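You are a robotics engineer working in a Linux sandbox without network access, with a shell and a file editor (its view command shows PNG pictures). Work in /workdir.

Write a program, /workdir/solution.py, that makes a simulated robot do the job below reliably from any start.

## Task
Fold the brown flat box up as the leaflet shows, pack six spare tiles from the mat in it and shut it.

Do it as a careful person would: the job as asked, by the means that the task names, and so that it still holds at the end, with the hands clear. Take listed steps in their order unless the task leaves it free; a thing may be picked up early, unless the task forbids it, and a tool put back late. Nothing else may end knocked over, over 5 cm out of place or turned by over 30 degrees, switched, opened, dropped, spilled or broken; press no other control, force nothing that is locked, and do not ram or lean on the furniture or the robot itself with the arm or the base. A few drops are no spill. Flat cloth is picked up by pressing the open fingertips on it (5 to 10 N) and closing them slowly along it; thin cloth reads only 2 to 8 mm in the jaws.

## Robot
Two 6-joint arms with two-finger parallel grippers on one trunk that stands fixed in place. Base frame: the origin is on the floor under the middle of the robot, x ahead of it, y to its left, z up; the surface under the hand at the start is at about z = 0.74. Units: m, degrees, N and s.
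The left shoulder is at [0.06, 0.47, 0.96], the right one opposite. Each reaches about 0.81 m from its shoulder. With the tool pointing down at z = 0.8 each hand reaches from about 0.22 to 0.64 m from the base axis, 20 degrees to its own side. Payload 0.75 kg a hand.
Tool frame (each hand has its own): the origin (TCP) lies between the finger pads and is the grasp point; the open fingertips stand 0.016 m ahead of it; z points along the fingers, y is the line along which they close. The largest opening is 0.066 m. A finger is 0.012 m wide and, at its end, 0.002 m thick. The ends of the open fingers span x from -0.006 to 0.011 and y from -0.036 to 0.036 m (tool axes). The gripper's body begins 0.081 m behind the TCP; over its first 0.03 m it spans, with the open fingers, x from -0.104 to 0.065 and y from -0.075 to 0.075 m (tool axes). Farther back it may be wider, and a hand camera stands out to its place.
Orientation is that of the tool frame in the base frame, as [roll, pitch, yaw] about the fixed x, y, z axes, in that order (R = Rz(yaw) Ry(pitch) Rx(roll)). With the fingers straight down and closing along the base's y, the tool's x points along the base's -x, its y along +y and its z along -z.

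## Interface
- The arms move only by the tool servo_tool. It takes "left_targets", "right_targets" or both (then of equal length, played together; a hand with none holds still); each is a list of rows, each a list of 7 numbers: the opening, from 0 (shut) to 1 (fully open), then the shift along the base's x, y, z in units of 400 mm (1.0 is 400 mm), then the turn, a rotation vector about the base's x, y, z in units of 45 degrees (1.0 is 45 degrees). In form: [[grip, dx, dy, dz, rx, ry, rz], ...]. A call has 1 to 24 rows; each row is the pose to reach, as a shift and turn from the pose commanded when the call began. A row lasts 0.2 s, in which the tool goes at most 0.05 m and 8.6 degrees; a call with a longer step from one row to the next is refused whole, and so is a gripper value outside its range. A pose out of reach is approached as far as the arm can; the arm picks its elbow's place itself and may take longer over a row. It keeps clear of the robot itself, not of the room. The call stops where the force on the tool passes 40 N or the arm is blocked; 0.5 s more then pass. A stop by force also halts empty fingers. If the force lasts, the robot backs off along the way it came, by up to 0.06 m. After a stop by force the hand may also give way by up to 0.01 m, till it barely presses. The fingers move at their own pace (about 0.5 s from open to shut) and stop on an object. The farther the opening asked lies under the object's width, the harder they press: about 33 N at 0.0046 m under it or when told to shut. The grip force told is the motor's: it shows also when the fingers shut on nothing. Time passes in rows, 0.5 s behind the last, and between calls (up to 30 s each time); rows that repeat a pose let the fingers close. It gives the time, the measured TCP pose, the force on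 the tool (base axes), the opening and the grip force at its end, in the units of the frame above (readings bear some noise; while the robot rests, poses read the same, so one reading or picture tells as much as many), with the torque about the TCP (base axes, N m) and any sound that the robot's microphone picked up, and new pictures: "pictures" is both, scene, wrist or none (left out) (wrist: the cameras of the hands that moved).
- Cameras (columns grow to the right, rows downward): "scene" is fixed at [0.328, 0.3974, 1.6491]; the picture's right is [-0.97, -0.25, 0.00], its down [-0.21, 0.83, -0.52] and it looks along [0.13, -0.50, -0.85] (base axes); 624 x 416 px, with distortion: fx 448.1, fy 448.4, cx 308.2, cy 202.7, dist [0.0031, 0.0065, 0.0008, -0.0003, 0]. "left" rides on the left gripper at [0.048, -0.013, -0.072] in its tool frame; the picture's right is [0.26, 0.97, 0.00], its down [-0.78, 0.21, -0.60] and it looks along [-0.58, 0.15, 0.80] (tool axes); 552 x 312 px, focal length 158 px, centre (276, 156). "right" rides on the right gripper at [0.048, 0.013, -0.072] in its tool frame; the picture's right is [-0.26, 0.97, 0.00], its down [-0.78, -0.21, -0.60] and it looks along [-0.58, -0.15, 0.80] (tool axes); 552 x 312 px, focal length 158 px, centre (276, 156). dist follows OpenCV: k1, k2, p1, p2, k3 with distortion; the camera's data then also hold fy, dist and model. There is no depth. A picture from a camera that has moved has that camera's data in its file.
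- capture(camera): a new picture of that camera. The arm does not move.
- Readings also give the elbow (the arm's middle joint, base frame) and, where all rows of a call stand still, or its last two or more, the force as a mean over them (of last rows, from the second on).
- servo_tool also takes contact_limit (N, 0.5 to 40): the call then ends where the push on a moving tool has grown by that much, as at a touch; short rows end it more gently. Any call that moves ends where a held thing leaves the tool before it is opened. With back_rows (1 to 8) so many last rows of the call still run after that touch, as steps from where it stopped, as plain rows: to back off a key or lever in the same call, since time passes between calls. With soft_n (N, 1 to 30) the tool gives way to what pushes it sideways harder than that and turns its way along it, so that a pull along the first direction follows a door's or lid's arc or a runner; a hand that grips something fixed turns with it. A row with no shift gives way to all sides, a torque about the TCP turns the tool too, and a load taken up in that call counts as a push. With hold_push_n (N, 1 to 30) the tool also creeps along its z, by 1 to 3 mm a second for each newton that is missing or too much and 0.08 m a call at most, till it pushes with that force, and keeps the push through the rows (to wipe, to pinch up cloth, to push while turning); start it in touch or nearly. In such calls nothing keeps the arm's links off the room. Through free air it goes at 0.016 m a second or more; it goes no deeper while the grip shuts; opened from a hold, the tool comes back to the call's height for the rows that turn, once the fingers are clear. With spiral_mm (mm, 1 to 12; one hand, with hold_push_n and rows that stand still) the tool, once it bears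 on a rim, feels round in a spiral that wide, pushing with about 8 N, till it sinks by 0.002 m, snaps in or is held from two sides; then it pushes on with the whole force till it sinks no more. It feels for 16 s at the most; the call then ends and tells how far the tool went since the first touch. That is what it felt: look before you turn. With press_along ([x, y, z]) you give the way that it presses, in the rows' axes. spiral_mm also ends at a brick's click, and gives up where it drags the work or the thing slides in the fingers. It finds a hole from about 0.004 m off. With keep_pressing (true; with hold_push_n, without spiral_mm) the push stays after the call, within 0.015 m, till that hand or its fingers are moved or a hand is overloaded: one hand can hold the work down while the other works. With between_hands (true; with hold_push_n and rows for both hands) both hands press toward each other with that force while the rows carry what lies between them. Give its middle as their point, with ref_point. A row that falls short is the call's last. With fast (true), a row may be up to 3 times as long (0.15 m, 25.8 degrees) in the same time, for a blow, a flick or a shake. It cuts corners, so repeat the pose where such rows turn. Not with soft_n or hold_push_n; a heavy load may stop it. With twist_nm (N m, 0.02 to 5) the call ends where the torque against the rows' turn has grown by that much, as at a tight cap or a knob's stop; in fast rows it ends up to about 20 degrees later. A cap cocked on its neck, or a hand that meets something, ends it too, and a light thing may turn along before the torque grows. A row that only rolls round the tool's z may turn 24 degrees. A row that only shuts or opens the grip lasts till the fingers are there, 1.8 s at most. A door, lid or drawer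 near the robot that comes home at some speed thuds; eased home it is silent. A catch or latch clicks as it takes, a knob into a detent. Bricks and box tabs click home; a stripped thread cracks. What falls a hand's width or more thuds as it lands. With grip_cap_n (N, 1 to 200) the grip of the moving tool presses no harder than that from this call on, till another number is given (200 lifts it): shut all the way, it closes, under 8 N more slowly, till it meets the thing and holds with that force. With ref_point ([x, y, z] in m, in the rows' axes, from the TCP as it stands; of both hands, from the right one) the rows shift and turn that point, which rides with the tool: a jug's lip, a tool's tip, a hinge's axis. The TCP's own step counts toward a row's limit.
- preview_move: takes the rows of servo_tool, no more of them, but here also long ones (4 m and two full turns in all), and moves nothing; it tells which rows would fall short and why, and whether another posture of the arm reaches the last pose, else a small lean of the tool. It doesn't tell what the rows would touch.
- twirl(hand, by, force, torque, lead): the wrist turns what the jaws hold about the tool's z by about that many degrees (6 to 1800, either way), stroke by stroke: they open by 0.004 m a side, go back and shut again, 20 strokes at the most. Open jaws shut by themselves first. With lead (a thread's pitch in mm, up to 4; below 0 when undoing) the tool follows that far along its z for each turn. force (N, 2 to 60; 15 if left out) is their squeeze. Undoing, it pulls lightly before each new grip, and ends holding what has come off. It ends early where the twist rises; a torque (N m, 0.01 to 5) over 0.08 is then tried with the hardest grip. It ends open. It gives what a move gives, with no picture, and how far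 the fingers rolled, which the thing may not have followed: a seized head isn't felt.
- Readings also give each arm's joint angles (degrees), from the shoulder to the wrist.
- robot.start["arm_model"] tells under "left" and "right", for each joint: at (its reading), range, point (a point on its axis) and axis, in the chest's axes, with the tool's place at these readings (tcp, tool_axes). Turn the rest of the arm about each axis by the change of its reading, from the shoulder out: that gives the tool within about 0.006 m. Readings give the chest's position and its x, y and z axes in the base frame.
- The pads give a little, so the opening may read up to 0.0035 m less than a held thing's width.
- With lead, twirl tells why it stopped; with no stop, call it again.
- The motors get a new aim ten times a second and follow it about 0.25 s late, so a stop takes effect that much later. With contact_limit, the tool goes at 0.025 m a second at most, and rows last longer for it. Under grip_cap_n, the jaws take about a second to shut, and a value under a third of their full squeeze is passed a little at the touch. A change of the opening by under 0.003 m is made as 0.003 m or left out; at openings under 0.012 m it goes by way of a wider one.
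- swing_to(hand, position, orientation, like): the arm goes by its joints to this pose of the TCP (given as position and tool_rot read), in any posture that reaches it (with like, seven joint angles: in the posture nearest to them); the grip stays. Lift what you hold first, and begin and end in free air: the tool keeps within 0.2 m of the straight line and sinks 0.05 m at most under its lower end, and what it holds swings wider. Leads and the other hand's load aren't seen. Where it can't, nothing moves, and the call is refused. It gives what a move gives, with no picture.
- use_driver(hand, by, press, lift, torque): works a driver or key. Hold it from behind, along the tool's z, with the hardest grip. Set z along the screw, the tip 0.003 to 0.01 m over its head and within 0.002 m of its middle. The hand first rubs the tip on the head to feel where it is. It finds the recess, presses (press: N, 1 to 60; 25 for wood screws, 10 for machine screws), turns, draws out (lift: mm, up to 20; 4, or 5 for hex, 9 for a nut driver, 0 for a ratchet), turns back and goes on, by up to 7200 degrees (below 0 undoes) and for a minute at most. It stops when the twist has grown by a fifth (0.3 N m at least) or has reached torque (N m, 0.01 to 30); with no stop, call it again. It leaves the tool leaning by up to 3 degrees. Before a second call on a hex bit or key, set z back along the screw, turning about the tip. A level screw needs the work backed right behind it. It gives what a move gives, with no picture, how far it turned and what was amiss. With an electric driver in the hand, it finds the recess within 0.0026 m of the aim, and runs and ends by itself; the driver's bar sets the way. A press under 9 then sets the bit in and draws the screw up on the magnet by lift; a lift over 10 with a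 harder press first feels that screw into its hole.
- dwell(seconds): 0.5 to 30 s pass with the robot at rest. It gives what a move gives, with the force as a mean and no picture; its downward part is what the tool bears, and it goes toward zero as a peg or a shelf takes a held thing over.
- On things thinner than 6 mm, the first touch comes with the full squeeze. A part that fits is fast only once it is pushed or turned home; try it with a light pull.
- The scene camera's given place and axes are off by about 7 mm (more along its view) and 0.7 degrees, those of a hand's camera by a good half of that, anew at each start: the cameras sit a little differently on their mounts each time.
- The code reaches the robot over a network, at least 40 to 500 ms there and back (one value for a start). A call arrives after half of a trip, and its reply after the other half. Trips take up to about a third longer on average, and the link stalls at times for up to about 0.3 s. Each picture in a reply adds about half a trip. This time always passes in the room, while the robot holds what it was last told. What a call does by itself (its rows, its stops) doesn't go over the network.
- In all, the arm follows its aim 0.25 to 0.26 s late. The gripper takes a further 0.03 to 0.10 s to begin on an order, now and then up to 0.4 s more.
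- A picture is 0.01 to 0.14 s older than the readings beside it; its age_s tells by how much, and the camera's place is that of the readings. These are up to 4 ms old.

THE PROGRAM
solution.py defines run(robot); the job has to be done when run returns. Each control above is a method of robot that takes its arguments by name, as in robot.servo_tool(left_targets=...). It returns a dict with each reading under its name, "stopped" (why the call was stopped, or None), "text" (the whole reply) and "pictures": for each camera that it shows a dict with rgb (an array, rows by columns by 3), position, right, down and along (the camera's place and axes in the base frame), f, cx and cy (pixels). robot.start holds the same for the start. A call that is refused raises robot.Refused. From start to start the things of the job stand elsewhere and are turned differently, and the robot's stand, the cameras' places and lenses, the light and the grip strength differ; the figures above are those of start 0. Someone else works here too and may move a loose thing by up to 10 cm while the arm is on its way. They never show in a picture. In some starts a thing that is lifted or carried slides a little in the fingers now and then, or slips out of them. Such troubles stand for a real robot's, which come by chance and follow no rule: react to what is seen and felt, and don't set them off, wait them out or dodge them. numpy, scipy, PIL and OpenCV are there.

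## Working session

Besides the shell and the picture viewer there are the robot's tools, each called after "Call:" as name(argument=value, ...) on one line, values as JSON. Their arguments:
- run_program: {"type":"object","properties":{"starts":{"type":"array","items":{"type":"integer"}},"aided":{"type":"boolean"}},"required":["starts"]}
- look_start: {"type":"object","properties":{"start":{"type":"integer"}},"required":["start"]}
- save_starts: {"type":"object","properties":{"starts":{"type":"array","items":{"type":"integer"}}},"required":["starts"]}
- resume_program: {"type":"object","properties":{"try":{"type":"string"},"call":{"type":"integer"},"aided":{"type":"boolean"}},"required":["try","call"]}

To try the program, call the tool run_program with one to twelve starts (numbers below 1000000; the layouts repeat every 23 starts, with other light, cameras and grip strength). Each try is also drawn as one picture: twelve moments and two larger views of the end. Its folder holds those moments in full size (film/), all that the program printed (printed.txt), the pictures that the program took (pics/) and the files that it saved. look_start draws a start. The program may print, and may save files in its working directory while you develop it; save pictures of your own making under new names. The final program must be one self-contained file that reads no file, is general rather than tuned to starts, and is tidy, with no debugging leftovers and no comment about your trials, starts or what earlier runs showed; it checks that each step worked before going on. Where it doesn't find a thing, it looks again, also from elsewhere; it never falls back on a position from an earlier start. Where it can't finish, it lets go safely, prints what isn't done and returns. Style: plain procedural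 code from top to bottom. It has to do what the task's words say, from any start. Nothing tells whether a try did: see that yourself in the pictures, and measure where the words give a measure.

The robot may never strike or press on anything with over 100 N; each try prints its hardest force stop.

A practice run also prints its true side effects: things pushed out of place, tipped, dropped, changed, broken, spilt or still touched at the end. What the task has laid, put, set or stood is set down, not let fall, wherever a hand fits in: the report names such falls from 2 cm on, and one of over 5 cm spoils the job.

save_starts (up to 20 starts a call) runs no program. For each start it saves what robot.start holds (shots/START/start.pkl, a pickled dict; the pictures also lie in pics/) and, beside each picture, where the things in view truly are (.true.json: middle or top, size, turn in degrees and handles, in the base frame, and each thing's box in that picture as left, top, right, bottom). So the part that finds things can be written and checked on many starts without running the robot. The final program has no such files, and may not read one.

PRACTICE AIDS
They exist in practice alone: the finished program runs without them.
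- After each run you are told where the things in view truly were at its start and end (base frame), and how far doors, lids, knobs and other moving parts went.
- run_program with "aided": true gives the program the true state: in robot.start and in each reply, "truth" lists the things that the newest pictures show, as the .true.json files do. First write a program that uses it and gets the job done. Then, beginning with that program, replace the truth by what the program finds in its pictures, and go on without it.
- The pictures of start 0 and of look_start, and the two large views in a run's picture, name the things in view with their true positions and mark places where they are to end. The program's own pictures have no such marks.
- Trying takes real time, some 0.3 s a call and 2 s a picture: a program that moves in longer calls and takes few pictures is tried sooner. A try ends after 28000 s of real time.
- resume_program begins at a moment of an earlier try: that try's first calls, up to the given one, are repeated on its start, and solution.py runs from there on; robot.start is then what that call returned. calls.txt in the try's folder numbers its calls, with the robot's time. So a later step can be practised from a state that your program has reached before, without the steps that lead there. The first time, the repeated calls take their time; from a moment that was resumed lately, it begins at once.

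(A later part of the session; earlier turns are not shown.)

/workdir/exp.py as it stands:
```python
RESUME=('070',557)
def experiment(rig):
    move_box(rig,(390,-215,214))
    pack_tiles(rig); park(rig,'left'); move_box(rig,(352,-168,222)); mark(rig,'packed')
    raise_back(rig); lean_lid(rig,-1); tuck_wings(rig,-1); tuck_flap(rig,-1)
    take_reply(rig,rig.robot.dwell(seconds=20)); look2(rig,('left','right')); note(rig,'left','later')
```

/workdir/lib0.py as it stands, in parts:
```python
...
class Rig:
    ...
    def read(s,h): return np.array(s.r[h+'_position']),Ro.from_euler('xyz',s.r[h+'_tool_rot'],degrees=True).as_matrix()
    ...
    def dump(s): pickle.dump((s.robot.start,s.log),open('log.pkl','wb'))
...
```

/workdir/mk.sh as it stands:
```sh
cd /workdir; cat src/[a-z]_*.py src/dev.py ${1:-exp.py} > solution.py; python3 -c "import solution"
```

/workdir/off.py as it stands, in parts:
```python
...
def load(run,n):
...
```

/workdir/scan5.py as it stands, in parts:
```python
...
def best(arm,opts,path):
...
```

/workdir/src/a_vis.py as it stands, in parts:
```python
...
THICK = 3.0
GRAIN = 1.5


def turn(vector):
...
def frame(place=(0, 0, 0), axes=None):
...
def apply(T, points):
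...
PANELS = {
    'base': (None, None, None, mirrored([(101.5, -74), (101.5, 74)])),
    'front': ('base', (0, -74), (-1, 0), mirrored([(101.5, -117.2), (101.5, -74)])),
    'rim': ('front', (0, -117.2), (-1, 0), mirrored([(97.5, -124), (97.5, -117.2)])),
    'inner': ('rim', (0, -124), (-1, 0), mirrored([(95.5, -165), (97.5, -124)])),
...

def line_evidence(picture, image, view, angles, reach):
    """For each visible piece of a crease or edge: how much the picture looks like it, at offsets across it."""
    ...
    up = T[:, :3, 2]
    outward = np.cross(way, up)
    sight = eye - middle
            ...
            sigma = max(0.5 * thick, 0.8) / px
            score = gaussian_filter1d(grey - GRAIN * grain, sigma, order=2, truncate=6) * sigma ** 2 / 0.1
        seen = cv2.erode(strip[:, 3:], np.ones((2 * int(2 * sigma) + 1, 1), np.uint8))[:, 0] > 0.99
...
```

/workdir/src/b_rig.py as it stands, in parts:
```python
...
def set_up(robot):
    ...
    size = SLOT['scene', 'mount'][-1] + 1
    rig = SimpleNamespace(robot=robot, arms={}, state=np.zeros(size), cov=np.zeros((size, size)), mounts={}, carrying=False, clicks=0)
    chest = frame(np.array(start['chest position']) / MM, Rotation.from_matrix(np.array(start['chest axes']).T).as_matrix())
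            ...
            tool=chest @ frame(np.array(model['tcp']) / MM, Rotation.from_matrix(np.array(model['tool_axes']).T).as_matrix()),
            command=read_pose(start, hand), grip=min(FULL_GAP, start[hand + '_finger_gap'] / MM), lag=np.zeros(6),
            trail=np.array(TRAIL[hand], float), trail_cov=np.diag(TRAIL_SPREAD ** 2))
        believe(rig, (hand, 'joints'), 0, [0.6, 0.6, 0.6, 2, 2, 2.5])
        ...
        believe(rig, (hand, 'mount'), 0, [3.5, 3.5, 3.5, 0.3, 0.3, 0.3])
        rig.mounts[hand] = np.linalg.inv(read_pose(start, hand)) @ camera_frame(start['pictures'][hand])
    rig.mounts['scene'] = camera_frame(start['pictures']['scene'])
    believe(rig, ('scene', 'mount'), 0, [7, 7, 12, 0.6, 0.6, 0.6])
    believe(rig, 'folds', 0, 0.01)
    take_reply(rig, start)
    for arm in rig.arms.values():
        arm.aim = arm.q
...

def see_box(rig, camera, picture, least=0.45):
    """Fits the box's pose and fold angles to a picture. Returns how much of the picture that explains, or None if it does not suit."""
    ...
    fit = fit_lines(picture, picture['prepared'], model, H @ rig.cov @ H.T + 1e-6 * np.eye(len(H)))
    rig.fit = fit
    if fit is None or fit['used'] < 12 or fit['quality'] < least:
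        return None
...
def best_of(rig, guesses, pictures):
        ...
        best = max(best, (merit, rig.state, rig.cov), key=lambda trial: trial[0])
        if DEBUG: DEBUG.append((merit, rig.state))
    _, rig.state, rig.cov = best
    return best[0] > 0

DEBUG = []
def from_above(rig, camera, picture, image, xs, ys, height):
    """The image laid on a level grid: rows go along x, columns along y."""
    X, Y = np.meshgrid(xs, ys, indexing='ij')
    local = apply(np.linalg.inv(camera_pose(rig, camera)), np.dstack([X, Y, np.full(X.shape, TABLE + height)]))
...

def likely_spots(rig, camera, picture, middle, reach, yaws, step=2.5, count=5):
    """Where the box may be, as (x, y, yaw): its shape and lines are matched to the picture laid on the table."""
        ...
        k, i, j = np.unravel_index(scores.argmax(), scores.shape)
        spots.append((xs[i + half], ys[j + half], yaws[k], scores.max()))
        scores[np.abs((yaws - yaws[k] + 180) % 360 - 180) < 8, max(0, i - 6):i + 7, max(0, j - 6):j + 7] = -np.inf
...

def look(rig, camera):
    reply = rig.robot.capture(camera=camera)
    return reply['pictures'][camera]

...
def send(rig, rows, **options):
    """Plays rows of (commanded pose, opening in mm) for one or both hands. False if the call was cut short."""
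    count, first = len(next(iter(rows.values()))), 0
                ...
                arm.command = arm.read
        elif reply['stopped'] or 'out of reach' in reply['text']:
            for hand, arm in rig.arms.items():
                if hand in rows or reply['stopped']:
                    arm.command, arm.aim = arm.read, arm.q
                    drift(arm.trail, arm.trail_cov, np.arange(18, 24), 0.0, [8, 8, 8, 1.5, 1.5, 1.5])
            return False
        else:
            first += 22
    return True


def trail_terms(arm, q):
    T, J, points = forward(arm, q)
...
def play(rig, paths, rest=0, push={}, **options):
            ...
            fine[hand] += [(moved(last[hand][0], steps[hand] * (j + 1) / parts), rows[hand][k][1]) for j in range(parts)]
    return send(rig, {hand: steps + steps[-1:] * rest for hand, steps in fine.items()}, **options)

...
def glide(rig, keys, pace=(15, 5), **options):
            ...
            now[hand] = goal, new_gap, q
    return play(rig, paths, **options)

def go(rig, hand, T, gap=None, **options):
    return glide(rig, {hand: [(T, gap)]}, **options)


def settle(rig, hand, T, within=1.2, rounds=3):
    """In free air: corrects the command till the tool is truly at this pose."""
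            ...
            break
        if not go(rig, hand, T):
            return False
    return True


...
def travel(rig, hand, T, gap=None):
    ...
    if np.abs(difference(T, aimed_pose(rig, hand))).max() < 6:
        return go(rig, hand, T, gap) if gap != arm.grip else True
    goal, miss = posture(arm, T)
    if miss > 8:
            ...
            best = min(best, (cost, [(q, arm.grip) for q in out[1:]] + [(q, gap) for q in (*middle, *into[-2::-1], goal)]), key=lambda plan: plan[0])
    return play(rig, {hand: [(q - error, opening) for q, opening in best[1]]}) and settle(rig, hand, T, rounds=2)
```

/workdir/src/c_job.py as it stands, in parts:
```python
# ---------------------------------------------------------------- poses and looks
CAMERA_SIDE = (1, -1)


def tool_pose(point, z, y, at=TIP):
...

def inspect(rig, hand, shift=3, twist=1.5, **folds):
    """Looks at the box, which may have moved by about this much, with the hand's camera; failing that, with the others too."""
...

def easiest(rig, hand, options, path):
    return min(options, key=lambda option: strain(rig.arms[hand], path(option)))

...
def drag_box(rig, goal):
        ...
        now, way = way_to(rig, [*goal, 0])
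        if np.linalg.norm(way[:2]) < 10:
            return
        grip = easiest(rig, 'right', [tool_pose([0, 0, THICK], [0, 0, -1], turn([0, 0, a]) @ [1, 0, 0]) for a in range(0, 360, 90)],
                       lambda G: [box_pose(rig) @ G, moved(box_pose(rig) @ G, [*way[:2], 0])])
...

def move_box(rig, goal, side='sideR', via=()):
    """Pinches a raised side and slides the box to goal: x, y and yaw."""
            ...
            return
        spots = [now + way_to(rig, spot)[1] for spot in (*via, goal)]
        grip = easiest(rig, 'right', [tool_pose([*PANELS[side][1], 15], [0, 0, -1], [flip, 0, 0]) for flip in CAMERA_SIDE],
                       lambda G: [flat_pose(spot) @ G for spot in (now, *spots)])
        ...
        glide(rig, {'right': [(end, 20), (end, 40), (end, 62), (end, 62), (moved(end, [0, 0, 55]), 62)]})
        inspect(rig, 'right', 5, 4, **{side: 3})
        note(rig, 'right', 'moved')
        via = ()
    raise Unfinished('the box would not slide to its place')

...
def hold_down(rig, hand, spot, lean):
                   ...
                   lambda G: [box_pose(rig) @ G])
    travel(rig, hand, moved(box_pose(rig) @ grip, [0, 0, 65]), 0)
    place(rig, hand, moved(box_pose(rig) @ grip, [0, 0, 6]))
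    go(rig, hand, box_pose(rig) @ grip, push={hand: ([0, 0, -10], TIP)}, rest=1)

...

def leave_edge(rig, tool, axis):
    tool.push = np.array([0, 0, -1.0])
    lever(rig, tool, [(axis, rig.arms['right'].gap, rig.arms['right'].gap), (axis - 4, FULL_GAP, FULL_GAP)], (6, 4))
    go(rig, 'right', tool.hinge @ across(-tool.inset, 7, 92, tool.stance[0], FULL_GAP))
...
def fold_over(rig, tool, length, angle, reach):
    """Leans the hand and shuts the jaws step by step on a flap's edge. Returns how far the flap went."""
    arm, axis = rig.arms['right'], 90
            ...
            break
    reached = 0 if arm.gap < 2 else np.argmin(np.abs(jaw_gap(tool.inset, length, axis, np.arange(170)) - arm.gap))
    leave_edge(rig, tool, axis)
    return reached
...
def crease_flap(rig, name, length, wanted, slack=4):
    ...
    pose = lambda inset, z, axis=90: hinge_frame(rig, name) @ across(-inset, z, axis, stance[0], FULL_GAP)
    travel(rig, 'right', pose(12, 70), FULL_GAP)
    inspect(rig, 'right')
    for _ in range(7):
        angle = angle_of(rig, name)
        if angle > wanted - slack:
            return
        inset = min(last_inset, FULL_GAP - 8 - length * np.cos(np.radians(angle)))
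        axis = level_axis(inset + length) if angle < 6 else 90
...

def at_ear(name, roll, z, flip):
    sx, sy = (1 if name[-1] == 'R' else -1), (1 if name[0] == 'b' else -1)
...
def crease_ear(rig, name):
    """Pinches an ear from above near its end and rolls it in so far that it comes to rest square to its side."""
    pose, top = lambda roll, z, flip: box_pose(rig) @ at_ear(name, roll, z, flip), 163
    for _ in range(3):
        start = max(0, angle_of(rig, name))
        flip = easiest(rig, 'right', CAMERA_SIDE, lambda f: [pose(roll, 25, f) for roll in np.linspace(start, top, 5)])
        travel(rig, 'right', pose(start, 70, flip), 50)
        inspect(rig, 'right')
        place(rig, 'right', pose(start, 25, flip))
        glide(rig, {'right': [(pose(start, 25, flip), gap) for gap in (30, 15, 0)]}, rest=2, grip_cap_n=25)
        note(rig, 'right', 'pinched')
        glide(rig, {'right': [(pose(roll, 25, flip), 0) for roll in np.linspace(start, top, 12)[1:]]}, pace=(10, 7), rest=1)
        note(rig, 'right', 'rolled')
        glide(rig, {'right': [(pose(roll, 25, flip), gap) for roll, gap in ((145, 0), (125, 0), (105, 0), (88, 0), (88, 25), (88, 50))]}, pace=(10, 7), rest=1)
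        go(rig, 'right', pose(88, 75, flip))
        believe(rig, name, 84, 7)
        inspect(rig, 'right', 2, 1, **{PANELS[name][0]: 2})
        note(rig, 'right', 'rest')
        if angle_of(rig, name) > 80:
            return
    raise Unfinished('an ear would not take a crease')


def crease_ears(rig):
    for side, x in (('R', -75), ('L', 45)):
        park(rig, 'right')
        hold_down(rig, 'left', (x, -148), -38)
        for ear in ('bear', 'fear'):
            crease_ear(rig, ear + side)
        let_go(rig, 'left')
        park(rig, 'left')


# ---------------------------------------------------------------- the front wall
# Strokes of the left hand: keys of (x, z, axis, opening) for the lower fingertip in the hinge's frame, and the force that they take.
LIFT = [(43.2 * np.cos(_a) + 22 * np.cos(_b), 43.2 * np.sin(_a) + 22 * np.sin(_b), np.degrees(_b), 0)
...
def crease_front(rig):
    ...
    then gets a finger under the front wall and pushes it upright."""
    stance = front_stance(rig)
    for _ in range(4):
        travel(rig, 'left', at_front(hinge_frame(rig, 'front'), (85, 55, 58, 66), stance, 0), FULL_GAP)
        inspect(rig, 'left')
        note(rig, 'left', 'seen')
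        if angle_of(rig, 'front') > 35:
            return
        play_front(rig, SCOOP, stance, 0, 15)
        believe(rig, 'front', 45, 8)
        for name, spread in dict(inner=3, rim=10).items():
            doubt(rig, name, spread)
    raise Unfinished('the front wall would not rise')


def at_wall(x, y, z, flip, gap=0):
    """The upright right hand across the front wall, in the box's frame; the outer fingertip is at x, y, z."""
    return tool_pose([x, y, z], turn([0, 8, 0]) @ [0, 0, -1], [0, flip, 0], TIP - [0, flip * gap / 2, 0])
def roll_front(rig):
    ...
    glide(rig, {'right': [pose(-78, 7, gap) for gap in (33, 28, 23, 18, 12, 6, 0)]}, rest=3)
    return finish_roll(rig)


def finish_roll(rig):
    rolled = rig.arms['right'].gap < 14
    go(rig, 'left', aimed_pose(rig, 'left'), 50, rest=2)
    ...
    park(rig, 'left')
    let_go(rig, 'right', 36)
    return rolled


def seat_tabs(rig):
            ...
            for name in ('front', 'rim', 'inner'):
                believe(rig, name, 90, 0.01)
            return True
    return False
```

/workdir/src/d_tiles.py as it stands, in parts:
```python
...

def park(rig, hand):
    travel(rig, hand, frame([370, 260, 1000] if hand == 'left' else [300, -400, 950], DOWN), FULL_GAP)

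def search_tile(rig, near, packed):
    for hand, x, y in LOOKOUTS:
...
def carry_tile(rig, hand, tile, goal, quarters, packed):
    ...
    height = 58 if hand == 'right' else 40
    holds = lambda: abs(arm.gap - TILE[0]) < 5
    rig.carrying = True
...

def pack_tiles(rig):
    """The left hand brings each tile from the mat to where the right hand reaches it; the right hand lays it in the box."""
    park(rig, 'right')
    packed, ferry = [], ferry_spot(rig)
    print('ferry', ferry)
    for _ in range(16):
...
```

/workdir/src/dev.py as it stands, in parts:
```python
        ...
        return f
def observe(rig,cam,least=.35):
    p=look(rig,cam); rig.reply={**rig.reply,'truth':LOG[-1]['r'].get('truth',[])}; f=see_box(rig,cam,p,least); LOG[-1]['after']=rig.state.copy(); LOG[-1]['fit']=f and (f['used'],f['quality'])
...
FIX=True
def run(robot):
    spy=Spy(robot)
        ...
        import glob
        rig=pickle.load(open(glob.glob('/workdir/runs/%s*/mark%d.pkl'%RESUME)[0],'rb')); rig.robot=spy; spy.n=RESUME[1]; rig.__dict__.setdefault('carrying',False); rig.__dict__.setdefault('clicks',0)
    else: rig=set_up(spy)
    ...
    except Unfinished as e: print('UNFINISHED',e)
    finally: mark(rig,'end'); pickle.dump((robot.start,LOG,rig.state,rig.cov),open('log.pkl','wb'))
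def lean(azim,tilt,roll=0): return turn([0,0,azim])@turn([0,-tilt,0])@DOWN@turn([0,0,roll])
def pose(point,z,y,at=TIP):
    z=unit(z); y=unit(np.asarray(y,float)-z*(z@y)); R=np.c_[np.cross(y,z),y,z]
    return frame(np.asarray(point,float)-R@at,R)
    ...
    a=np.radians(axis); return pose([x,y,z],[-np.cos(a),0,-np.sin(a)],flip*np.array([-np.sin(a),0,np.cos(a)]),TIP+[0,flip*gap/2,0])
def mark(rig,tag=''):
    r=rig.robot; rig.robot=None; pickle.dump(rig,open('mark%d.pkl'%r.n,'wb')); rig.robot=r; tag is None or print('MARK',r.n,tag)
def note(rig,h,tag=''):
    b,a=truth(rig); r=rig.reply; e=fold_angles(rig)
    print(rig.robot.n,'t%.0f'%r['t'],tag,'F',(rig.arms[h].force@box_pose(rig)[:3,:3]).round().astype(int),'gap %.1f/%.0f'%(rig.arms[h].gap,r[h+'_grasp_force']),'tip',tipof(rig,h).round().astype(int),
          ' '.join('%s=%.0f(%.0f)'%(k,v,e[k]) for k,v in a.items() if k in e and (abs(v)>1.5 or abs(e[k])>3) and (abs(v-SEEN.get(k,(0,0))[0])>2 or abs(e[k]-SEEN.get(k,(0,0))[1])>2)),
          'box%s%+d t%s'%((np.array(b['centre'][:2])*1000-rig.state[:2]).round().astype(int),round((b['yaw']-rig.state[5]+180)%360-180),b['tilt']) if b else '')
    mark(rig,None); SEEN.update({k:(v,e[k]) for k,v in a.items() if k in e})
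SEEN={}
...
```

```bash
cd /workdir; python3 - <<'E'
import re
# ---- a_vis: piece_places
s=open('src/a_vis.py').read()
s=s.replace("GRAIN = 1.5\n","").replace("GRAIN * grain","1.5 * grain")
old=s[s.index("def line_evidence"):s.index("    outward = np.cross(way, up)")]
new='''def piece_places(frames):
    """Each piece's middle, its way and its panel's normal in the box frame."""
    T = np.array([frames[n] for n in NAMES])[PIECES[:, 0].astype(int)]
    return np.einsum('nij,nj->ni', T[:, :3, :2], PIECES[:, 2:4]) + T[:, :3, 3], np.einsum('nij,nj->ni', T[:, :3, :2], PIECES[:, 4:6]), T[:, :3, 2]


def line_evidence(picture, image, view, angles, reach):
    """For each visible piece of a crease or edge: how much the picture looks like it, at offsets across it."""
    frames = panel_frames(angles)
    eye = np.linalg.inv(view)[:3, 3]
    index, crease, flat = PIECES[:, 0].astype(int), PIECES[:, 1] > 0, np.pad(PIECES[:, 2:4], ((0, 0), (0, 1)))
    middle, way, up = piece_places(frames)
'''
s=s.replace(old,new)
open('src/a_vis.py','w').write(s)

# ---- b_rig
s=open('src/b_rig.py').read()
s=s.replace("    rig.fit = fit\n","    rig.fit = fit and (fit['used'], fit['quality'])  #dev\n")
s=s.replace("        if DEBUG: DEBUG.append((merit, rig.state))\n","        DEBUG.append((merit, rig.state, rig.fit))  #dev\n").replace("\n\nDEBUG = []\n","\n")
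s=s.replace("spots.append((xs[i + half], ys[j + half], yaws[k], scores.max()))","spots.append((xs[i + half], ys[j + half], yaws[k]))").replace("step=2.5, count=5","step=2.5, count=3")
s=s.replace("def see_box(rig, camera, picture, least=0.45)","def see_box(rig, camera, picture, least=0.5)")
old=s[s.index("        elif reply['stopped'] or 'out of reach'"):s.index("def trail_terms")]
new='''        elif reply['stopped'] or 'out of reach' in reply['text']:
            for hand, arm in rig.arms.items():
                if hand in rows or reply['stopped']:
                    arm.command, arm.aim = arm.read, arm.q
                    drift(arm.trail, arm.trail_cov, np.arange(18, 24), 0.0, [8, 8, 8, 1.5, 1.5, 1.5])
            raise Unfinished('a move was cut short: %s' % (reply['stopped'] or 'out of reach'))
        else:
            first += 22


'''
s=s.replace(old,new).replace(' for one or both hands. False if the call was cut short."""',' for one or both hands."""')
s=s.replace("    return send(rig, {hand: steps","    send(rig, {hand: steps").replace("    return play(rig, paths, **options)","    play(rig, paths, **options)").replace("    return glide(rig, {hand: [(T, gap)]}","    glide(rig, {hand: [(T, gap)]}")
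s=s.replace('''        if not go(rig, hand, T):
            return False
    return True
''','''        go(rig, hand, T)
''').replace("def settle(rig, hand, T, within=1.2, rounds=3)","def settle(rig, hand, T, within=1.2, rounds=2)")
s=s.replace("        return go(rig, hand, T, gap) if gap != arm.grip else True\n","        return go(rig, hand, T, gap) if gap != arm.grip else None\n")
s=s.replace("    return play(rig, {hand: [(q - error, opening) for q, opening in best[1]]}) and settle(rig, hand, T, rounds=2)","    play(rig, {hand: [(q - error, opening) for q, opening in best[1]]})\n    settle(rig, hand, T)")
s=s.replace("        rig.mounts[hand] = np.linalg.inv(read_pose","        rig.arms[hand].view = None\n        rig.mounts[hand] = np.linalg.inv(read_pose")
s=s.replace("lag=np.zeros(6),\n","lag=np.zeros(6), view=None,\n").replace("        rig.arms[hand].view = None\n","")
s=s.replace("    believe(rig, 'folds', 0, 0.01)\n","    believe(rig, 'folds', 0, 0.01)\n    believe(rig, 'box', [*WORK[:2], TABLE, 0, 0, 0], 0.01)\n")
open('src/b_rig.py','w').write(s)

# ---- dev lines
for f in ('c_job','d_tiles','e_lid'):
    L=open('src/%s.py'%f).read().split('\n')
    L=[l+'  #dev' if re.match(r"\s*(note|look2|tilenote|print)\(",l) and not l.endswith('#dev') else l for l in L]
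    open('src/%s.py'%f,'w').write('\n'.join(L))

s=open('src/c_job.py').read()
old=s[s.index("def inspect"):s.index("def easiest")]
new='''def inspect(rig, hand, shift=3, twist=1.5, guesses=({},), **folds):
    """Looks at the box, which may have moved by about this much, with a hand's camera."""
    for name, spread in folds.items():
        doubt(rig, name, spread)
    for scale in (1, 3):
        doubt(rig, 'box', [scale * shift, scale * shift, 0, 0, 0, scale * twist])
        if best_of(rig, guesses, {hand: look(rig, hand)}):
            return
    raise Unfinished('the box was lost from sight')


def vantage(rig, hand, name, angles):
    """A pose near the hand's present one from which its camera tells best at which of these angles a flap stands."""
    arm, now = rig.arms[hand], aimed_pose(rig, hand)
    picture, clear = arm.view
    shapes = [[panel_frames({**fold_angles(rig), name: angle + more}) for more in (0, 6)] for angle in angles]
    places = [(frames, *piece_places(frames), piece_places(further)[0]) for frames, further in shapes]

    def worth(T):
        view, values = np.linalg.inv(T @ rig.mounts[hand]) @ box_pose(rig), []
        eye, pixels = np.linalg.inv(view)[:3, 3], lambda points: np.clip(project(picture, apply(view, points)), -99, 999)
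        for frames, middle, way, up, further in places:
            at = pixels(middle)
            seen = sample(clear, at) * ~hidden(middle, eye, frames)
            along, shift = pixels(middle + way) - at, pixels(further) - at
            apart = np.abs(along[:, 0] * shift[:, 1] - along[:, 1] * shift[:, 0]) / (np.linalg.norm(along, axis=1) + 1e-9)
            slant = ((eye - middle) * up).sum(1) / np.linalg.norm(eye - middle, axis=1)
            values.append((seen * np.minimum(apart, 2.5) * np.where(slant < -0.15, 1.5, np.where(slant < 0.15, 0.6, 1))).sum() + 0.1 * min(seen.sum(), 90))
        return min(values) + np.mean(values)

    steps, low = range(-105, 106, 35), TABLE + 68 - apply(now, TIP)[2]
    for T in sorted((moved(now, [x, y, low + z]) for x in steps for y in steps for z in (0, 40)), key=worth, reverse=True):
        q, miss = inverse(arm, T, arm.aim)
        if miss < 1 and crowding(rig, hand, [q], FULL_GAP) < 30 and strain(arm, [T], q) < 0.6:
            return T
    return now


def measure(rig, hand, name, angles, **folds):
    """Finds at which of these angles a flap stands, after the box may have slid a little."""
    travel(rig, hand, vantage(rig, hand, name, angles), FULL_GAP)
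    inspect(rig, hand, 4, 2.5, [{name: (angle, 5)} for angle in angles], **folds)
    note(rig, hand, 'measured')  #dev
    return angle_of(rig, name)


def park(rig, hand):
    travel(rig, hand, frame([370, 260, 1000] if hand == 'left' else [300, -400, 950], DOWN), FULL_GAP)


def find_box(rig, reach, twist):
    """Searches this far around where the box was, and this far turned: with the scene camera, then from above with a hand's."""
    middle, yaws = rig.state[SLOT['box'][:2]].copy(), rig.state[SLOT['box'][5]] + np.arange(-twist, twist, 3.0)
    scene = look(rig, 'scene')
    spots = likely_spots(rig, 'scene', scene, middle, reach, yaws)
    for x, y in (spots[0][:2], (420, -100), (420, -280), (340, -180)):
        travel(rig, 'right', frame([np.clip(x, 320, 450), np.clip(y, -330, -90), 960], DOWN), FULL_GAP)
        above = look(rig, 'right')
        guesses = [{'box': ([x, y, TABLE, 0, 0, yaw], [14, 14, 0.3, 0.03, 0.03, 2.5])} for x, y, yaw in spots + likely_spots(rig, 'right', above, middle, reach, yaws)]
        if best_of(rig, guesses, {'right': above, 'scene': scene}):
            return inspect(rig, 'right')
    raise Unfinished('the box is not in sight')


def place(rig, hand, T, gap=None):
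    go(rig, hand, T, gap)
    settle(rig, hand, T)


'''
s=s.replace(old,new)
s=s.replace("CAMERA_SIDE = (1, -1)\n","CAMERA_SIDE = (1, -1)\nWORK = (412, -210, 207)\n")
s=s.replace("        if np.linalg.norm(way[:2]) < 10:\n            return\n","        if np.linalg.norm(way[:2]) < 45:\n            return\n")
s=s.replace("def move_box(rig, goal, side='sideR', via=()):","""def turning_spot(rig):
    \"\"\"Where the blank can be turned to its working pose without its lid sweeping into things.\"\"\"
    _, y, yaw = rig.state[SLOT['box']][[0, 1, 5]]
    return (340, np.clip(y, -270, -200)) if yaw % 360 > 240 else WORK[:2]


def move_box(rig, goal, side='sideR'):""")
s=s.replace("        spots = [now + way_to(rig, spot)[1] for spot in (*via, goal)]\n","        via = [(*turning_spot(rig), yaw) for yaw in (now[2], 235)] if now[2] % 360 > 240 else []\n        spots = [now + way_to(rig, spot)[1] for spot in (*via, goal)]\n")
s=s.replace("        inspect(rig, 'right', 5, 4, **{side: 3})\n","        inspect(rig, 'right', 5, 4, **{side: 1 if angle_of(rig, 'inner') < 60 else 0})\n").replace("        via = ()\n","")
old=s[s.index("    travel(rig, 'right', pose(12, 70), FULL_GAP)"):s.index("def at_ear")]
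new='''    angles, progress = range(0, wanted + 26, 11), True
    angle = angle_of(rig, name)
    travel(rig, 'right', pose(12, 70), FULL_GAP)
    angle = measure(rig, 'right', name, angles) if angle else 0
    for _ in range(7):
        if angle > wanted - slack:
            return
        fresh = angle < 8 or (angle < 20 and not progress)
        inset = min(last_inset, FULL_GAP - 8 - length * np.cos(np.radians(angle)))
        axis = level_axis(inset + length) if fresh else 90
        go(rig, 'right', pose(inset, 55, axis), FULL_GAP)
        place(rig, 'right', pose(inset, 20, axis))
        inspect(rig, 'right', 1, 0.5)
        place(rig, 'right', pose(inset, 7, axis))
        tool = SimpleNamespace(hinge=hinge_frame(rig, name), stance=stance, inset=inset)
        believe(rig, name, max(angle, 10), 10)
        if not fresh or break_crease(rig, tool, length, (108, 123) if name == 'rim' else (108,)):
            fold_over(rig, tool, length, max(angle, 9), reach)
        go(rig, 'right', pose(inset, 55))
        before, angle = angle, measure(rig, 'right', name, angles, **({'inner': 3} if name == 'rim' else {}))
        progress = angle > before + 4
        if inset == last_inset and angle > 60:
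            last_inset += 0.9 * (wanted - angle)
    raise Unfinished('the %s would not take a crease' % name)


'''
s=s.replace(old,new.replace("    angle = angle_of(rig, name)\n    travel(rig, 'right', pose(12, 70), FULL_GAP)\n    angle = measure(rig, 'right', name, angles) if angle else 0\n","    travel(rig, 'right', pose(12, 70), FULL_GAP)\n    inspect(rig, 'right')\n    angle = angle_of(rig, name) and measure(rig, 'right', name, angles)\n"))
s=s.replace(" on a flap's edge. Returns how far the flap went."," on a flap's edge.")
s=s.replace("    reached = 0 if arm.gap < 2 else np.argmin(np.abs(jaw_gap(tool.inset, length, axis, np.arange(170)) - arm.gap))\n","").replace("    leave_edge(rig, tool, axis)\n    return reached\n","    leave_edge(rig, tool, axis)\n")
old=s[s.index("    pose, top = lambda roll"):s.index("# ---------------------------------------------------------------- the front wall")]
new='''    pose, top = lambda roll, z, flip: box_pose(rig) @ at_ear(name, roll, z, flip), 163
    angles = (0, 14, 28, 42, 56, 70, 84)
    for _ in range(3):
        flip = easiest(rig, 'right', CAMERA_SIDE, lambda f: [pose(roll, 25, f) for roll in np.linspace(0, top, 5)])
        start = max(0, angle_of(rig, name))
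        travel(rig, 'right', pose(start, 70, flip), 50)
        inspect(rig, 'right')
        place(rig, 'right', pose(start, 25, flip))
        believe(rig, name, max(start, 10), 10)
        glide(rig, {'right': [(pose(start, 25, flip), gap) for gap in (30, 15, 0)]}, rest=2, grip_cap_n=25)
        note(rig, 'right', 'pinched')  #dev
        glide(rig, {'right': [(pose(roll, 25, flip), 0) for roll in np.linspace(start, top, 12)[1:]]}, pace=(10, 7), rest=1)
        note(rig, 'right', 'rolled')  #dev
        glide(rig, {'right': [(pose(roll, 25, flip), gap) for roll, gap in ((145, 0), (125, 0), (105, 0), (88, 0), (88, 25), (88, 50))]}, pace=(10, 7), rest=1)
        go(rig, 'right', pose(88, 75, flip))
        believe(rig, name, 84, 7)
        if measure(rig, 'right', name, angles, **{PANELS[name][0]: 2}) > 78:
            return
    raise Unfinished('an ear would not take a crease')


def crease_ears(rig, side, x):
    """The left hand holds the blank down while the right creases the two ears of a side."""
    park(rig, 'right')
    hold_down(rig, 'left', (x, -148), -38)
    for name in ('bear' + side, 'fear' + side):
        if angle_of(rig, name) <= 78:
            crease_ear(rig, name)
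    let_go(rig, 'left')
    park(rig, 'left')


'''
s=s.replace(old,new)
s=s.replace("""    travel(rig, hand, moved(box_pose(rig) @ grip, [0, 0, 65]), 0)
    place(""","""    travel(rig, hand, moved(box_pose(rig) @ grip, [0, 0, 65]), FULL_GAP)
    inspect(rig, hand)
    place(""").replace("    place(rig, hand, moved(box_pose(rig) @ grip, [0, 0, 6]))\n    go(rig, hand, box_pose","    go(rig, hand, aimed_pose(rig, hand), 0, rest=2, grip_cap_n=20)\n    place(rig, hand, moved(box_pose(rig) @ grip, [0, 0, 6]))\n    go(rig, hand, box_pose")
old=s[s.index("    stance = front_stance(rig)\n    for _ in range(4):"):s.index("def at_wall")]
new='''    stance = front_stance(rig)
    for _ in range(4):
        travel(rig, 'left', at_front(hinge_frame(rig, 'front'), (85, 55, 58, 66), stance, 0), FULL_GAP)
        if angle_of(rig, 'front'):
            measure(rig, 'left', 'front', range(0, 80, 12), inner=3, rim=8)
            travel(rig, 'left', at_front(hinge_frame(rig, 'front'), (85, 55, 58, 66), stance, 0), FULL_GAP)
        inspect(rig, 'left')
        note(rig, 'left', 'seen')  #dev
        if angle_of(rig, 'front') > 35:
            return
        believe(rig, 'front', 45, 8)
        play_front(rig, SCOOP, stance, 0, 15)
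    raise Unfinished('the front wall would not rise')


'''
s=s.replace(old,new)
s=s.replace("    return finish_roll(rig)\n\n\ndef finish_roll(rig):\n","    note(rig, 'right', 'squeezed')  #dev\n")
s=s.replace("    let_go(rig, 'right', 36)\n    return rolled\n","    let_go(rig, 'right', 36)\n    if not rolled:\n        raise Unfinished('the inner wall would not roll over')\n")
s=s.replace("""                believe(rig, name, 90, 0.01)
            return True
    return False""","""                believe(rig, name, 90, 0.01)
            return
    raise Unfinished('the tabs would not click into their slots')""")
s+='''

def fold_front(rig):
    move_box(rig, (388, -205, 210))
    hold_down(rig, 'right', (0, 30), 31)
    crease_front(rig)
    roll_front(rig)
'''
open('src/c_job.py','w').write(s)

s=open('src/d_tiles.py').read()
old=s[s.index("def park"):s.index("def search_tile")]; s=s.replace(old,'')
old=s[s.index("    holds = lambda: abs(arm.gap"):s.index("def pack_tiles")]
new='''    held = abs(arm.gap - TILE[0]) < 5
    if held:
        rig.carrying = True
        glide(rig, {hand: [(hold(tile, a, pitch, height - tile[3]), 0), (hold(goal(), b, pitch, height - goal()[3]), 0)]}, pace=(15, 6))
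        place(rig, hand, hold(goal(), b, pitch, 24))
        rig.carrying = False
        go(rig, hand, hold(goal(), b, pitch, -2), pace=(7, 4), rest=1)
        note(rig, hand, 'lowered')  #dev
    go(rig, hand, aimed_pose(rig, hand), TILE[0] + 7, rest=3)
    go(rig, hand, moved(aimed_pose(rig, hand), [0, 0, 70]), pace=(10, 4))
    return held


'''
s=s.replace(old,new)
s=s.replace("    park(rig, 'right')\n    packed, ferry = [], ferry_spot(rig)\n","    move_box(rig, (390, -215, 214))\n    park(rig, 'right')\n    packed, ferry = rig.packed, ferry_spot(rig)\n")
open('src/d_tiles.py','w').write(s)
s=open('src/b_rig.py').read().replace("carrying=False, clicks=0)","carrying=False, clicks=0, packed=[])"); open('src/b_rig.py','w').write(s)

s=open('src/e_lid.py').read()
s+='''

def shut_lid(rig):
    park(rig, 'left')
    move_box(rig, (352, -168, 222))
    raise_back(rig)
    lean_lid(rig, -1)
    tuck_wings(rig, -1)
    tuck_flap(rig, -1)
'''
open('src/e_lid.py','w').write(s)
open('src/f_run.py','w').write('''

# ---------------------------------------------------------------- the job
def get_ready(rig):
    """Learns how the hand cameras sit and finds the blank."""
    for hand, arm in rig.arms.items():
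        for x in (370, 440, 300):
            if arm.view is None:
                travel(rig, hand, frame([x, 260 if hand == 'left' else -300, 960], DOWN), FULL_GAP)
                picture = look(rig, hand)
                if see_fingers(rig, hand, picture):
                    arm.view = picture, cv2.erode(clear_of_robot(picture).astype(np.float32), np.ones((7, 7)), borderValue=0)
        if arm.view is None:
            raise Unfinished('the %s camera does not show its fingers' % hand)
        park(rig, hand)
    find_box(rig, 300, 180)


def first_side(rig):
    if not angle_of(rig, 'sideR'):
        drag_box(rig, turning_spot(rig))
    crease_flap(rig, 'sideR', 43.5, 82, 5)


def crease_at(rig, spot, *flap):
    move_box(rig, spot)
    crease_flap(rig, *flap)


def ears_of(rig, side, x):
    move_box(rig, WORK)
    crease_ears(rig, side, x)


LID_WORK = (368, -195, 216)
STEPS = [('finding the blank', get_ready),
         ('raising the right side', first_side),
         ('raising the left side', crease_at, WORK, 'sideL', 43.5, 82, 5),
         ('folding the right ears in', ears_of, 'R', -75),
         ('folding the left ears in', ears_of, 'L', 45),
         ('creasing the top of the front wall', crease_at, WORK, 'rim', 47.8, 30, 8),
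         ('rolling the front wall over', fold_front),
         ('seating the tabs', seat_tabs),
         ('raising the right wing', crease_at, LID_WORK, 'wingR', 33.1, 45, 8),
         ('raising the left wing', crease_at, LID_WORK, 'wingL', 33.1, 45, 8),
         ('raising the tuck flap', crease_at, LID_WORK, 'tuck', 34.2, 68, 5),
         ('packing the tiles', pack_tiles),
         ('shutting the lid', shut_lid)]


def stand_clear(rig):
    """Lets go, setting down a tile that is still in the jaws, and parks the hands, the higher one first."""
    for hand, arm in sorted(rig.arms.items(), key=lambda item: -item[1].read[2, 3]):
        if rig.carrying and arm.grip == 0 and abs(arm.gap - TILE[0]) < 5:
            go(rig, hand, moved(true_pose(rig, hand), [0, 0, TABLE + 8 - fingertip(rig, hand)[2]]), pace=(6, 4))
        go(rig, hand, true_pose(rig, hand), min(FULL_GAP, arm.gap + 14), rest=3)
    rig.carrying = False
    for hand, arm in sorted(rig.arms.items(), key=lambda item: -item[1].read[2, 3]):
        park(rig, hand)


def attempt(rig, step, *arguments, tries=5):
    """Does a step; after a mishap, takes the hands away, looks for the box anew and begins it again. Returns what was amiss."""
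    for count in range(tries):
        try:
            if count:
                stand_clear(rig)
            if count and step not in (get_ready, stand_clear):
                find_box(rig, 150, 60)
            return step(rig, *arguments)
        except (Unfinished, rig.robot.Refused) as mishap:
            amiss = str(mishap)
            print('MISHAP', rig.robot.n, amiss)  #dev
    return amiss


def run(robot):
    rig = set_up(robot)
    for index, (_, step, *arguments) in enumerate(STEPS):
        amiss = attempt(rig, step, *arguments)
        if amiss:
            print('Not done: %s (%s).' % (', '.join(name for name, *_ in STEPS[index:]), amiss))
            break
    attempt(rig, stand_clear)
''')

s=open('src/dev.py').read()
old=s[s.index("def observe"):s.index("def run(robot)")]
new='''DEBUG=[]; FIX=True; _best_of=best_of
def best_of(rig,guesses,pictures):
    del DEBUG[:]; before=rig.state.copy(),rig.cov.copy(); ok=_best_of(rig,guesses,pictures)
    if rig.robot is None or not LOG: return ok
    e=LOG[-1]; rig.reply={**rig.reply,'truth':e['r'].get('truth',[])}; b,a=truth(rig); top=max(DEBUG,key=lambda d:d[0])
    e.update(after=rig.state.copy(),fit=top[2],truth=(b,a),guesses=guesses); bad=[]
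    if len(guesses)>1 and 'box' not in guesses[0]:
        k=next(iter(guesses[0])); alt=max([d for d in DEBUG if abs(d[1][SLOT[k]]-top[1][SLOT[k]])>9],key=lambda d:d[0],default=top)
        print('   SEE',rig.robot.n,k,'true',a.get(k),'best %.0f(%.1f) alt %.0f(%.1f)'%(top[1][SLOT[k]],top[0],alt[1][SLOT[k]],alt[0]))
    if not ok: print('   NOFIT',rig.robot.n,top[2])
    for k,v in a.items():
        if k in SLOT and abs(v-rig.state[SLOT[k]])>8 and rig.cov[SLOT[k],SLOT[k]]>.05 and ok:
            print('   FIX',rig.robot.n,k,round(v),round(rig.state[SLOT[k]]))
            if FIX: believe(rig,k,v,3)
    if ok and b and 'box' not in guesses[0] and (np.linalg.norm(np.array(b['centre'][:2])*1000-rig.state[:2])>22 or abs((b['yaw']-rig.state[5]+180)%360-180)>6):
        print('   FIX box',rig.robot.n,np.array(b['centre'][:2])*1000-rig.state[:2],(b['yaw']-rig.state[5]+180)%360-180,top[2])
    return ok
def steps(rig,a=0,b=99):
    for i,(name,step,*args) in list(enumerate(STEPS))[a:b]:
        mark(rig,'STEP %d %s t%.0f'%(i,name,rig.reply['t'])); amiss=attempt(rig,step,*args,tries=TRIES)
        if amiss: print('FAILED',name,amiss); break
    mark(rig,'t%.0f'%rig.reply['t']); attempt(rig,stand_clear)
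TRIES=3
'''
s=s.replace(old,new).replace("rig.__dict__.setdefault('carrying',False); rig.__dict__.setdefault('clicks',0)","rig.__dict__.setdefault('packed',[])")
s=s.replace("        rig=pickle.load(open(glob.glob('/workdir/runs/%s*/mark%d.pkl'%RESUME)[0],'rb'))","        rig=pickle.load(open(glob.glob('/workdir/runs/%s*/mark%d.pkl'%RESUME)[0],'rb'))")
s=s.replace("def mark(rig,tag=''):\n    r=rig.robot; rig.robot=None; pickle.dump(rig,","def mark(rig,tag=''):\n    r=rig.robot; rig.robot=None; pickle.dump(rig,")
s=s.replace("    finally: mark(rig,'end'); pickle.dump(","    finally:\n        for e in LOG:\n            for p in e['r'].get('pictures',{}).values(): p.pop('prepared',None)\n        mark(rig,'end'); pickle.dump(")
s=s.replace("    mark(rig,None); SEEN.update","    SEEN.update").replace("def note(rig,h,tag=''):\n","def note(rig,h,tag=''):\n    if tag not in ('lean','shut','clamped','tipped','pinched','rolled','gripped','lowered'): mark(rig,None)\n")
open('src/dev.py','w').write(s)
s=open('src/b_rig.py').read()
s=s.replace("def look(rig, camera):\n    reply = rig.robot.capture(camera=camera)\n    return reply['pictures'][camera]","def look(rig, camera):\n    return rig.robot.capture(camera=camera)['pictures'][camera]")
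open('src/b_rig.py','w').write(s)
s=open('src/c_job.py').read()
s=s.replace("    picture, clear = arm.view\n","    picture, clear = rig.robot.start['pictures'][hand], arm.view\n".replace("rig.robot.start['pictures'][hand], arm.view","arm.view"))
open('src/c_job.py','w').write(s)
s=open('src/f_run.py').read()
s=s.replace("arm.view = picture, cv2.erode(clear_of_robot(picture).astype(np.float32), np.ones((7, 7)), borderValue=0)","arm.view = {key: picture[key] for key in ('f', 'cx', 'cy')}, cv2.erode(clear_of_robot(picture).astype(np.uint8), np.ones((7, 7)), borderValue=0)")
open('src/f_run.py','w').write(s)
E
echo "def experiment(rig): steps(rig,0,6)" > exp.py; sh mk.sh; grep -n "place(rig.*and\|and place\|if not go\|if go(\|if glide\|if not glide" src/*.py; cat > t13.py <<'E'
from dbg import *
import pickle,json,types,time
P=[(436,-271,171),(419,-244,141),(391,-255,252),(390,-268,182),(347,-269,299),(325,-78,303),(364,-171,168),(306,-36,252),(433,-313,218),(426,-254,145),(470,-132,179),(465,-266,237),(406,-203,230),(328,-102,298),(416,-170,185),(339,-96,244),(344,-164,274),(373,-130,265),(379,-144,264),(405,-42,199),(332,-88,176),(443,-140,166),(405,-144,140)]
st=pickle.load(open('shots/12/start.pkl','rb')); rig=set_up(types.SimpleNamespace(start=st)); arm=rig.arms['right']
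for s,(x,y,yaw) in enumerate(P):
    believe(rig,'box',[x,y,740,0,0,yaw],1); g=turning_spot(rig); way=np.array(g)-(x,y)
    d=min(strain(arm,[box_pose(rig)@G,moved(box_pose(rig)@G,[*way,0])]) for G in [tool_pose([0,0,THICK],[0,0,-1],turn([0,0,a])@[1,0,0]) for a in range(0,360,90)])
    if np.linalg.norm(way)>45: believe(rig,'box',[*g,740,0,0,yaw],1)
    c=min((strain(arm,lever_path(hinge_frame(rig,'sideR'),(f,k))),f,k) for k in (0,20,-20) for f in CAMERA_SIDE)
    now,_=way_to(rig,WORK); via=[(*g,a) for a in (yaw,235)] if yaw>240 else []
    m=min(strain(arm,[flat_pose(p)@G for p in (now,*via,WORK)]) for G in [tool_pose([101.5,0,15],[0,0,-1],[f,0,0]) for f in CAMERA_SIDE])
    print(s,'%.2f'%d,'%.2f %d %d'%c,'%.2f'%m,end=' | ')
pic=st['pictures']['right']; arm.view={k:pic[k] for k in('f','cx','cy')},cv2.erode(clear_of_robot(pic).astype(np.uint8),np.ones((7,7)),borderValue=0)
print()
for name,spot,top in (('sideR',WORK,108),('sideL',WORK,108),('rim',WORK,56),('wingR',LID_WORK,71),('wingL',LID_WORK,71),('tuck',LID_WORK,94)):
    believe(rig,'box',[*spot[:2],740,0,0,spot[2]],1); H=hinge_frame(rig,name)
    c=min((strain(arm,lever_path(H,(f,k))),f,k) for k in (0,20,-20) for f in CAMERA_SIDE)
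    arm.aim=posture(arm,H@across(-20,55,90,c[1],66))[0]; t=time.time(); T=vantage(rig,'right',name,range(0,top,11))
    print(name,c,'camera in hinge frame',(np.linalg.inv(H)@T@rig.mounts['right'])[:3,3].round(),'%.1f'%(time.time()-t))
E
python3 t13.py
```

```text
src/c_job.py:106:def place(rig, hand, T, gap=None):
src/c_job.py:197:    place(rig, hand, moved(box_pose(rig) @ grip, [0, 0, 6]))
src/d_tiles.py:97:    place(rig, hand, hold(tile, a, pitch, 25))
src/d_tiles.py:106:        place(rig, hand, hold(goal(), b, pitch, 24))
0 0.17 0.26 1 0 0.25 | 1 0.17 0.32 -1 0 0.22 | 2 0.15 0.28 1 20 0.27 | 3 0.17 0.27 1 0 0.25 | 4 0.13 0.40 1 20 0.30 | 5 0.20 0.34 1 20 0.24 | 6 0.17 0.27 -1 0 0.25 | 7 0.24 0.25 1 0 0.26 | 8 0.17 0.29 -1 0 0.26 | 9 0.17 0.30 -1 0 0.24 | 10 0.30 0.27 1 0 0.25 | 11 0.19 0.25 -1 -20 0.26 | 12 0.17 0.27 -1 -20 0.25 | 13 0.19 0.32 1 20 0.24 | 14 0.20 0.26 1 20 0.29 | 15 0.20 0.26 1 0 0.26 | 16 0.16 0.28 1 0 0.25 | 17 0.19 0.27 -1 20 0.26 | 18 0.19 0.27 -1 20 0.26 | 19 0.37 0.26 1 20 0.26 | 20 0.20 0.27 1 0 0.25 | 21 0.24 0.27 -1 0 0.25 | 22 0.21 0.30 -1 0 0.24 | 
sideR (np.float64(0.27972719450343564), -1, 20) camera in hinge frame [ 88.  93. 155.] 1.0
sideL (np.float64(0.6247060791571294), 1, 20) camera in hinge frame [ -16. -156.  155.] 1.0
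rim (np.float64(0.3157310203935481), -1, 0) camera in hinge frame [ 72.  62. 155.] 0.6
wingR (np.float64(0.2608725572341585), -1, -20) camera in hinge frame [151.  41. 155.] 0.7
wingL (np.float64(0.4989322127116659), -1, -20) camera in hinge frame [ 66. 103. 155.] 0.7
tuck (np.float64(0.3253816253539845), 1, 20) camera in hinge frame [  45. -165.  155.] 0.9
```

```bash
cd /workdir; sed -i 's/return min(options, key=lambda option: strain(rig.arms\[hand\], path(option)))/return min(options, key=lambda option: max(0.3, strain(rig.arms[hand], path(option))))/' src/c_job.py; echo "def experiment(rig): steps(rig)" > exp.py; sh mk.sh
```

```text
(no output)
```

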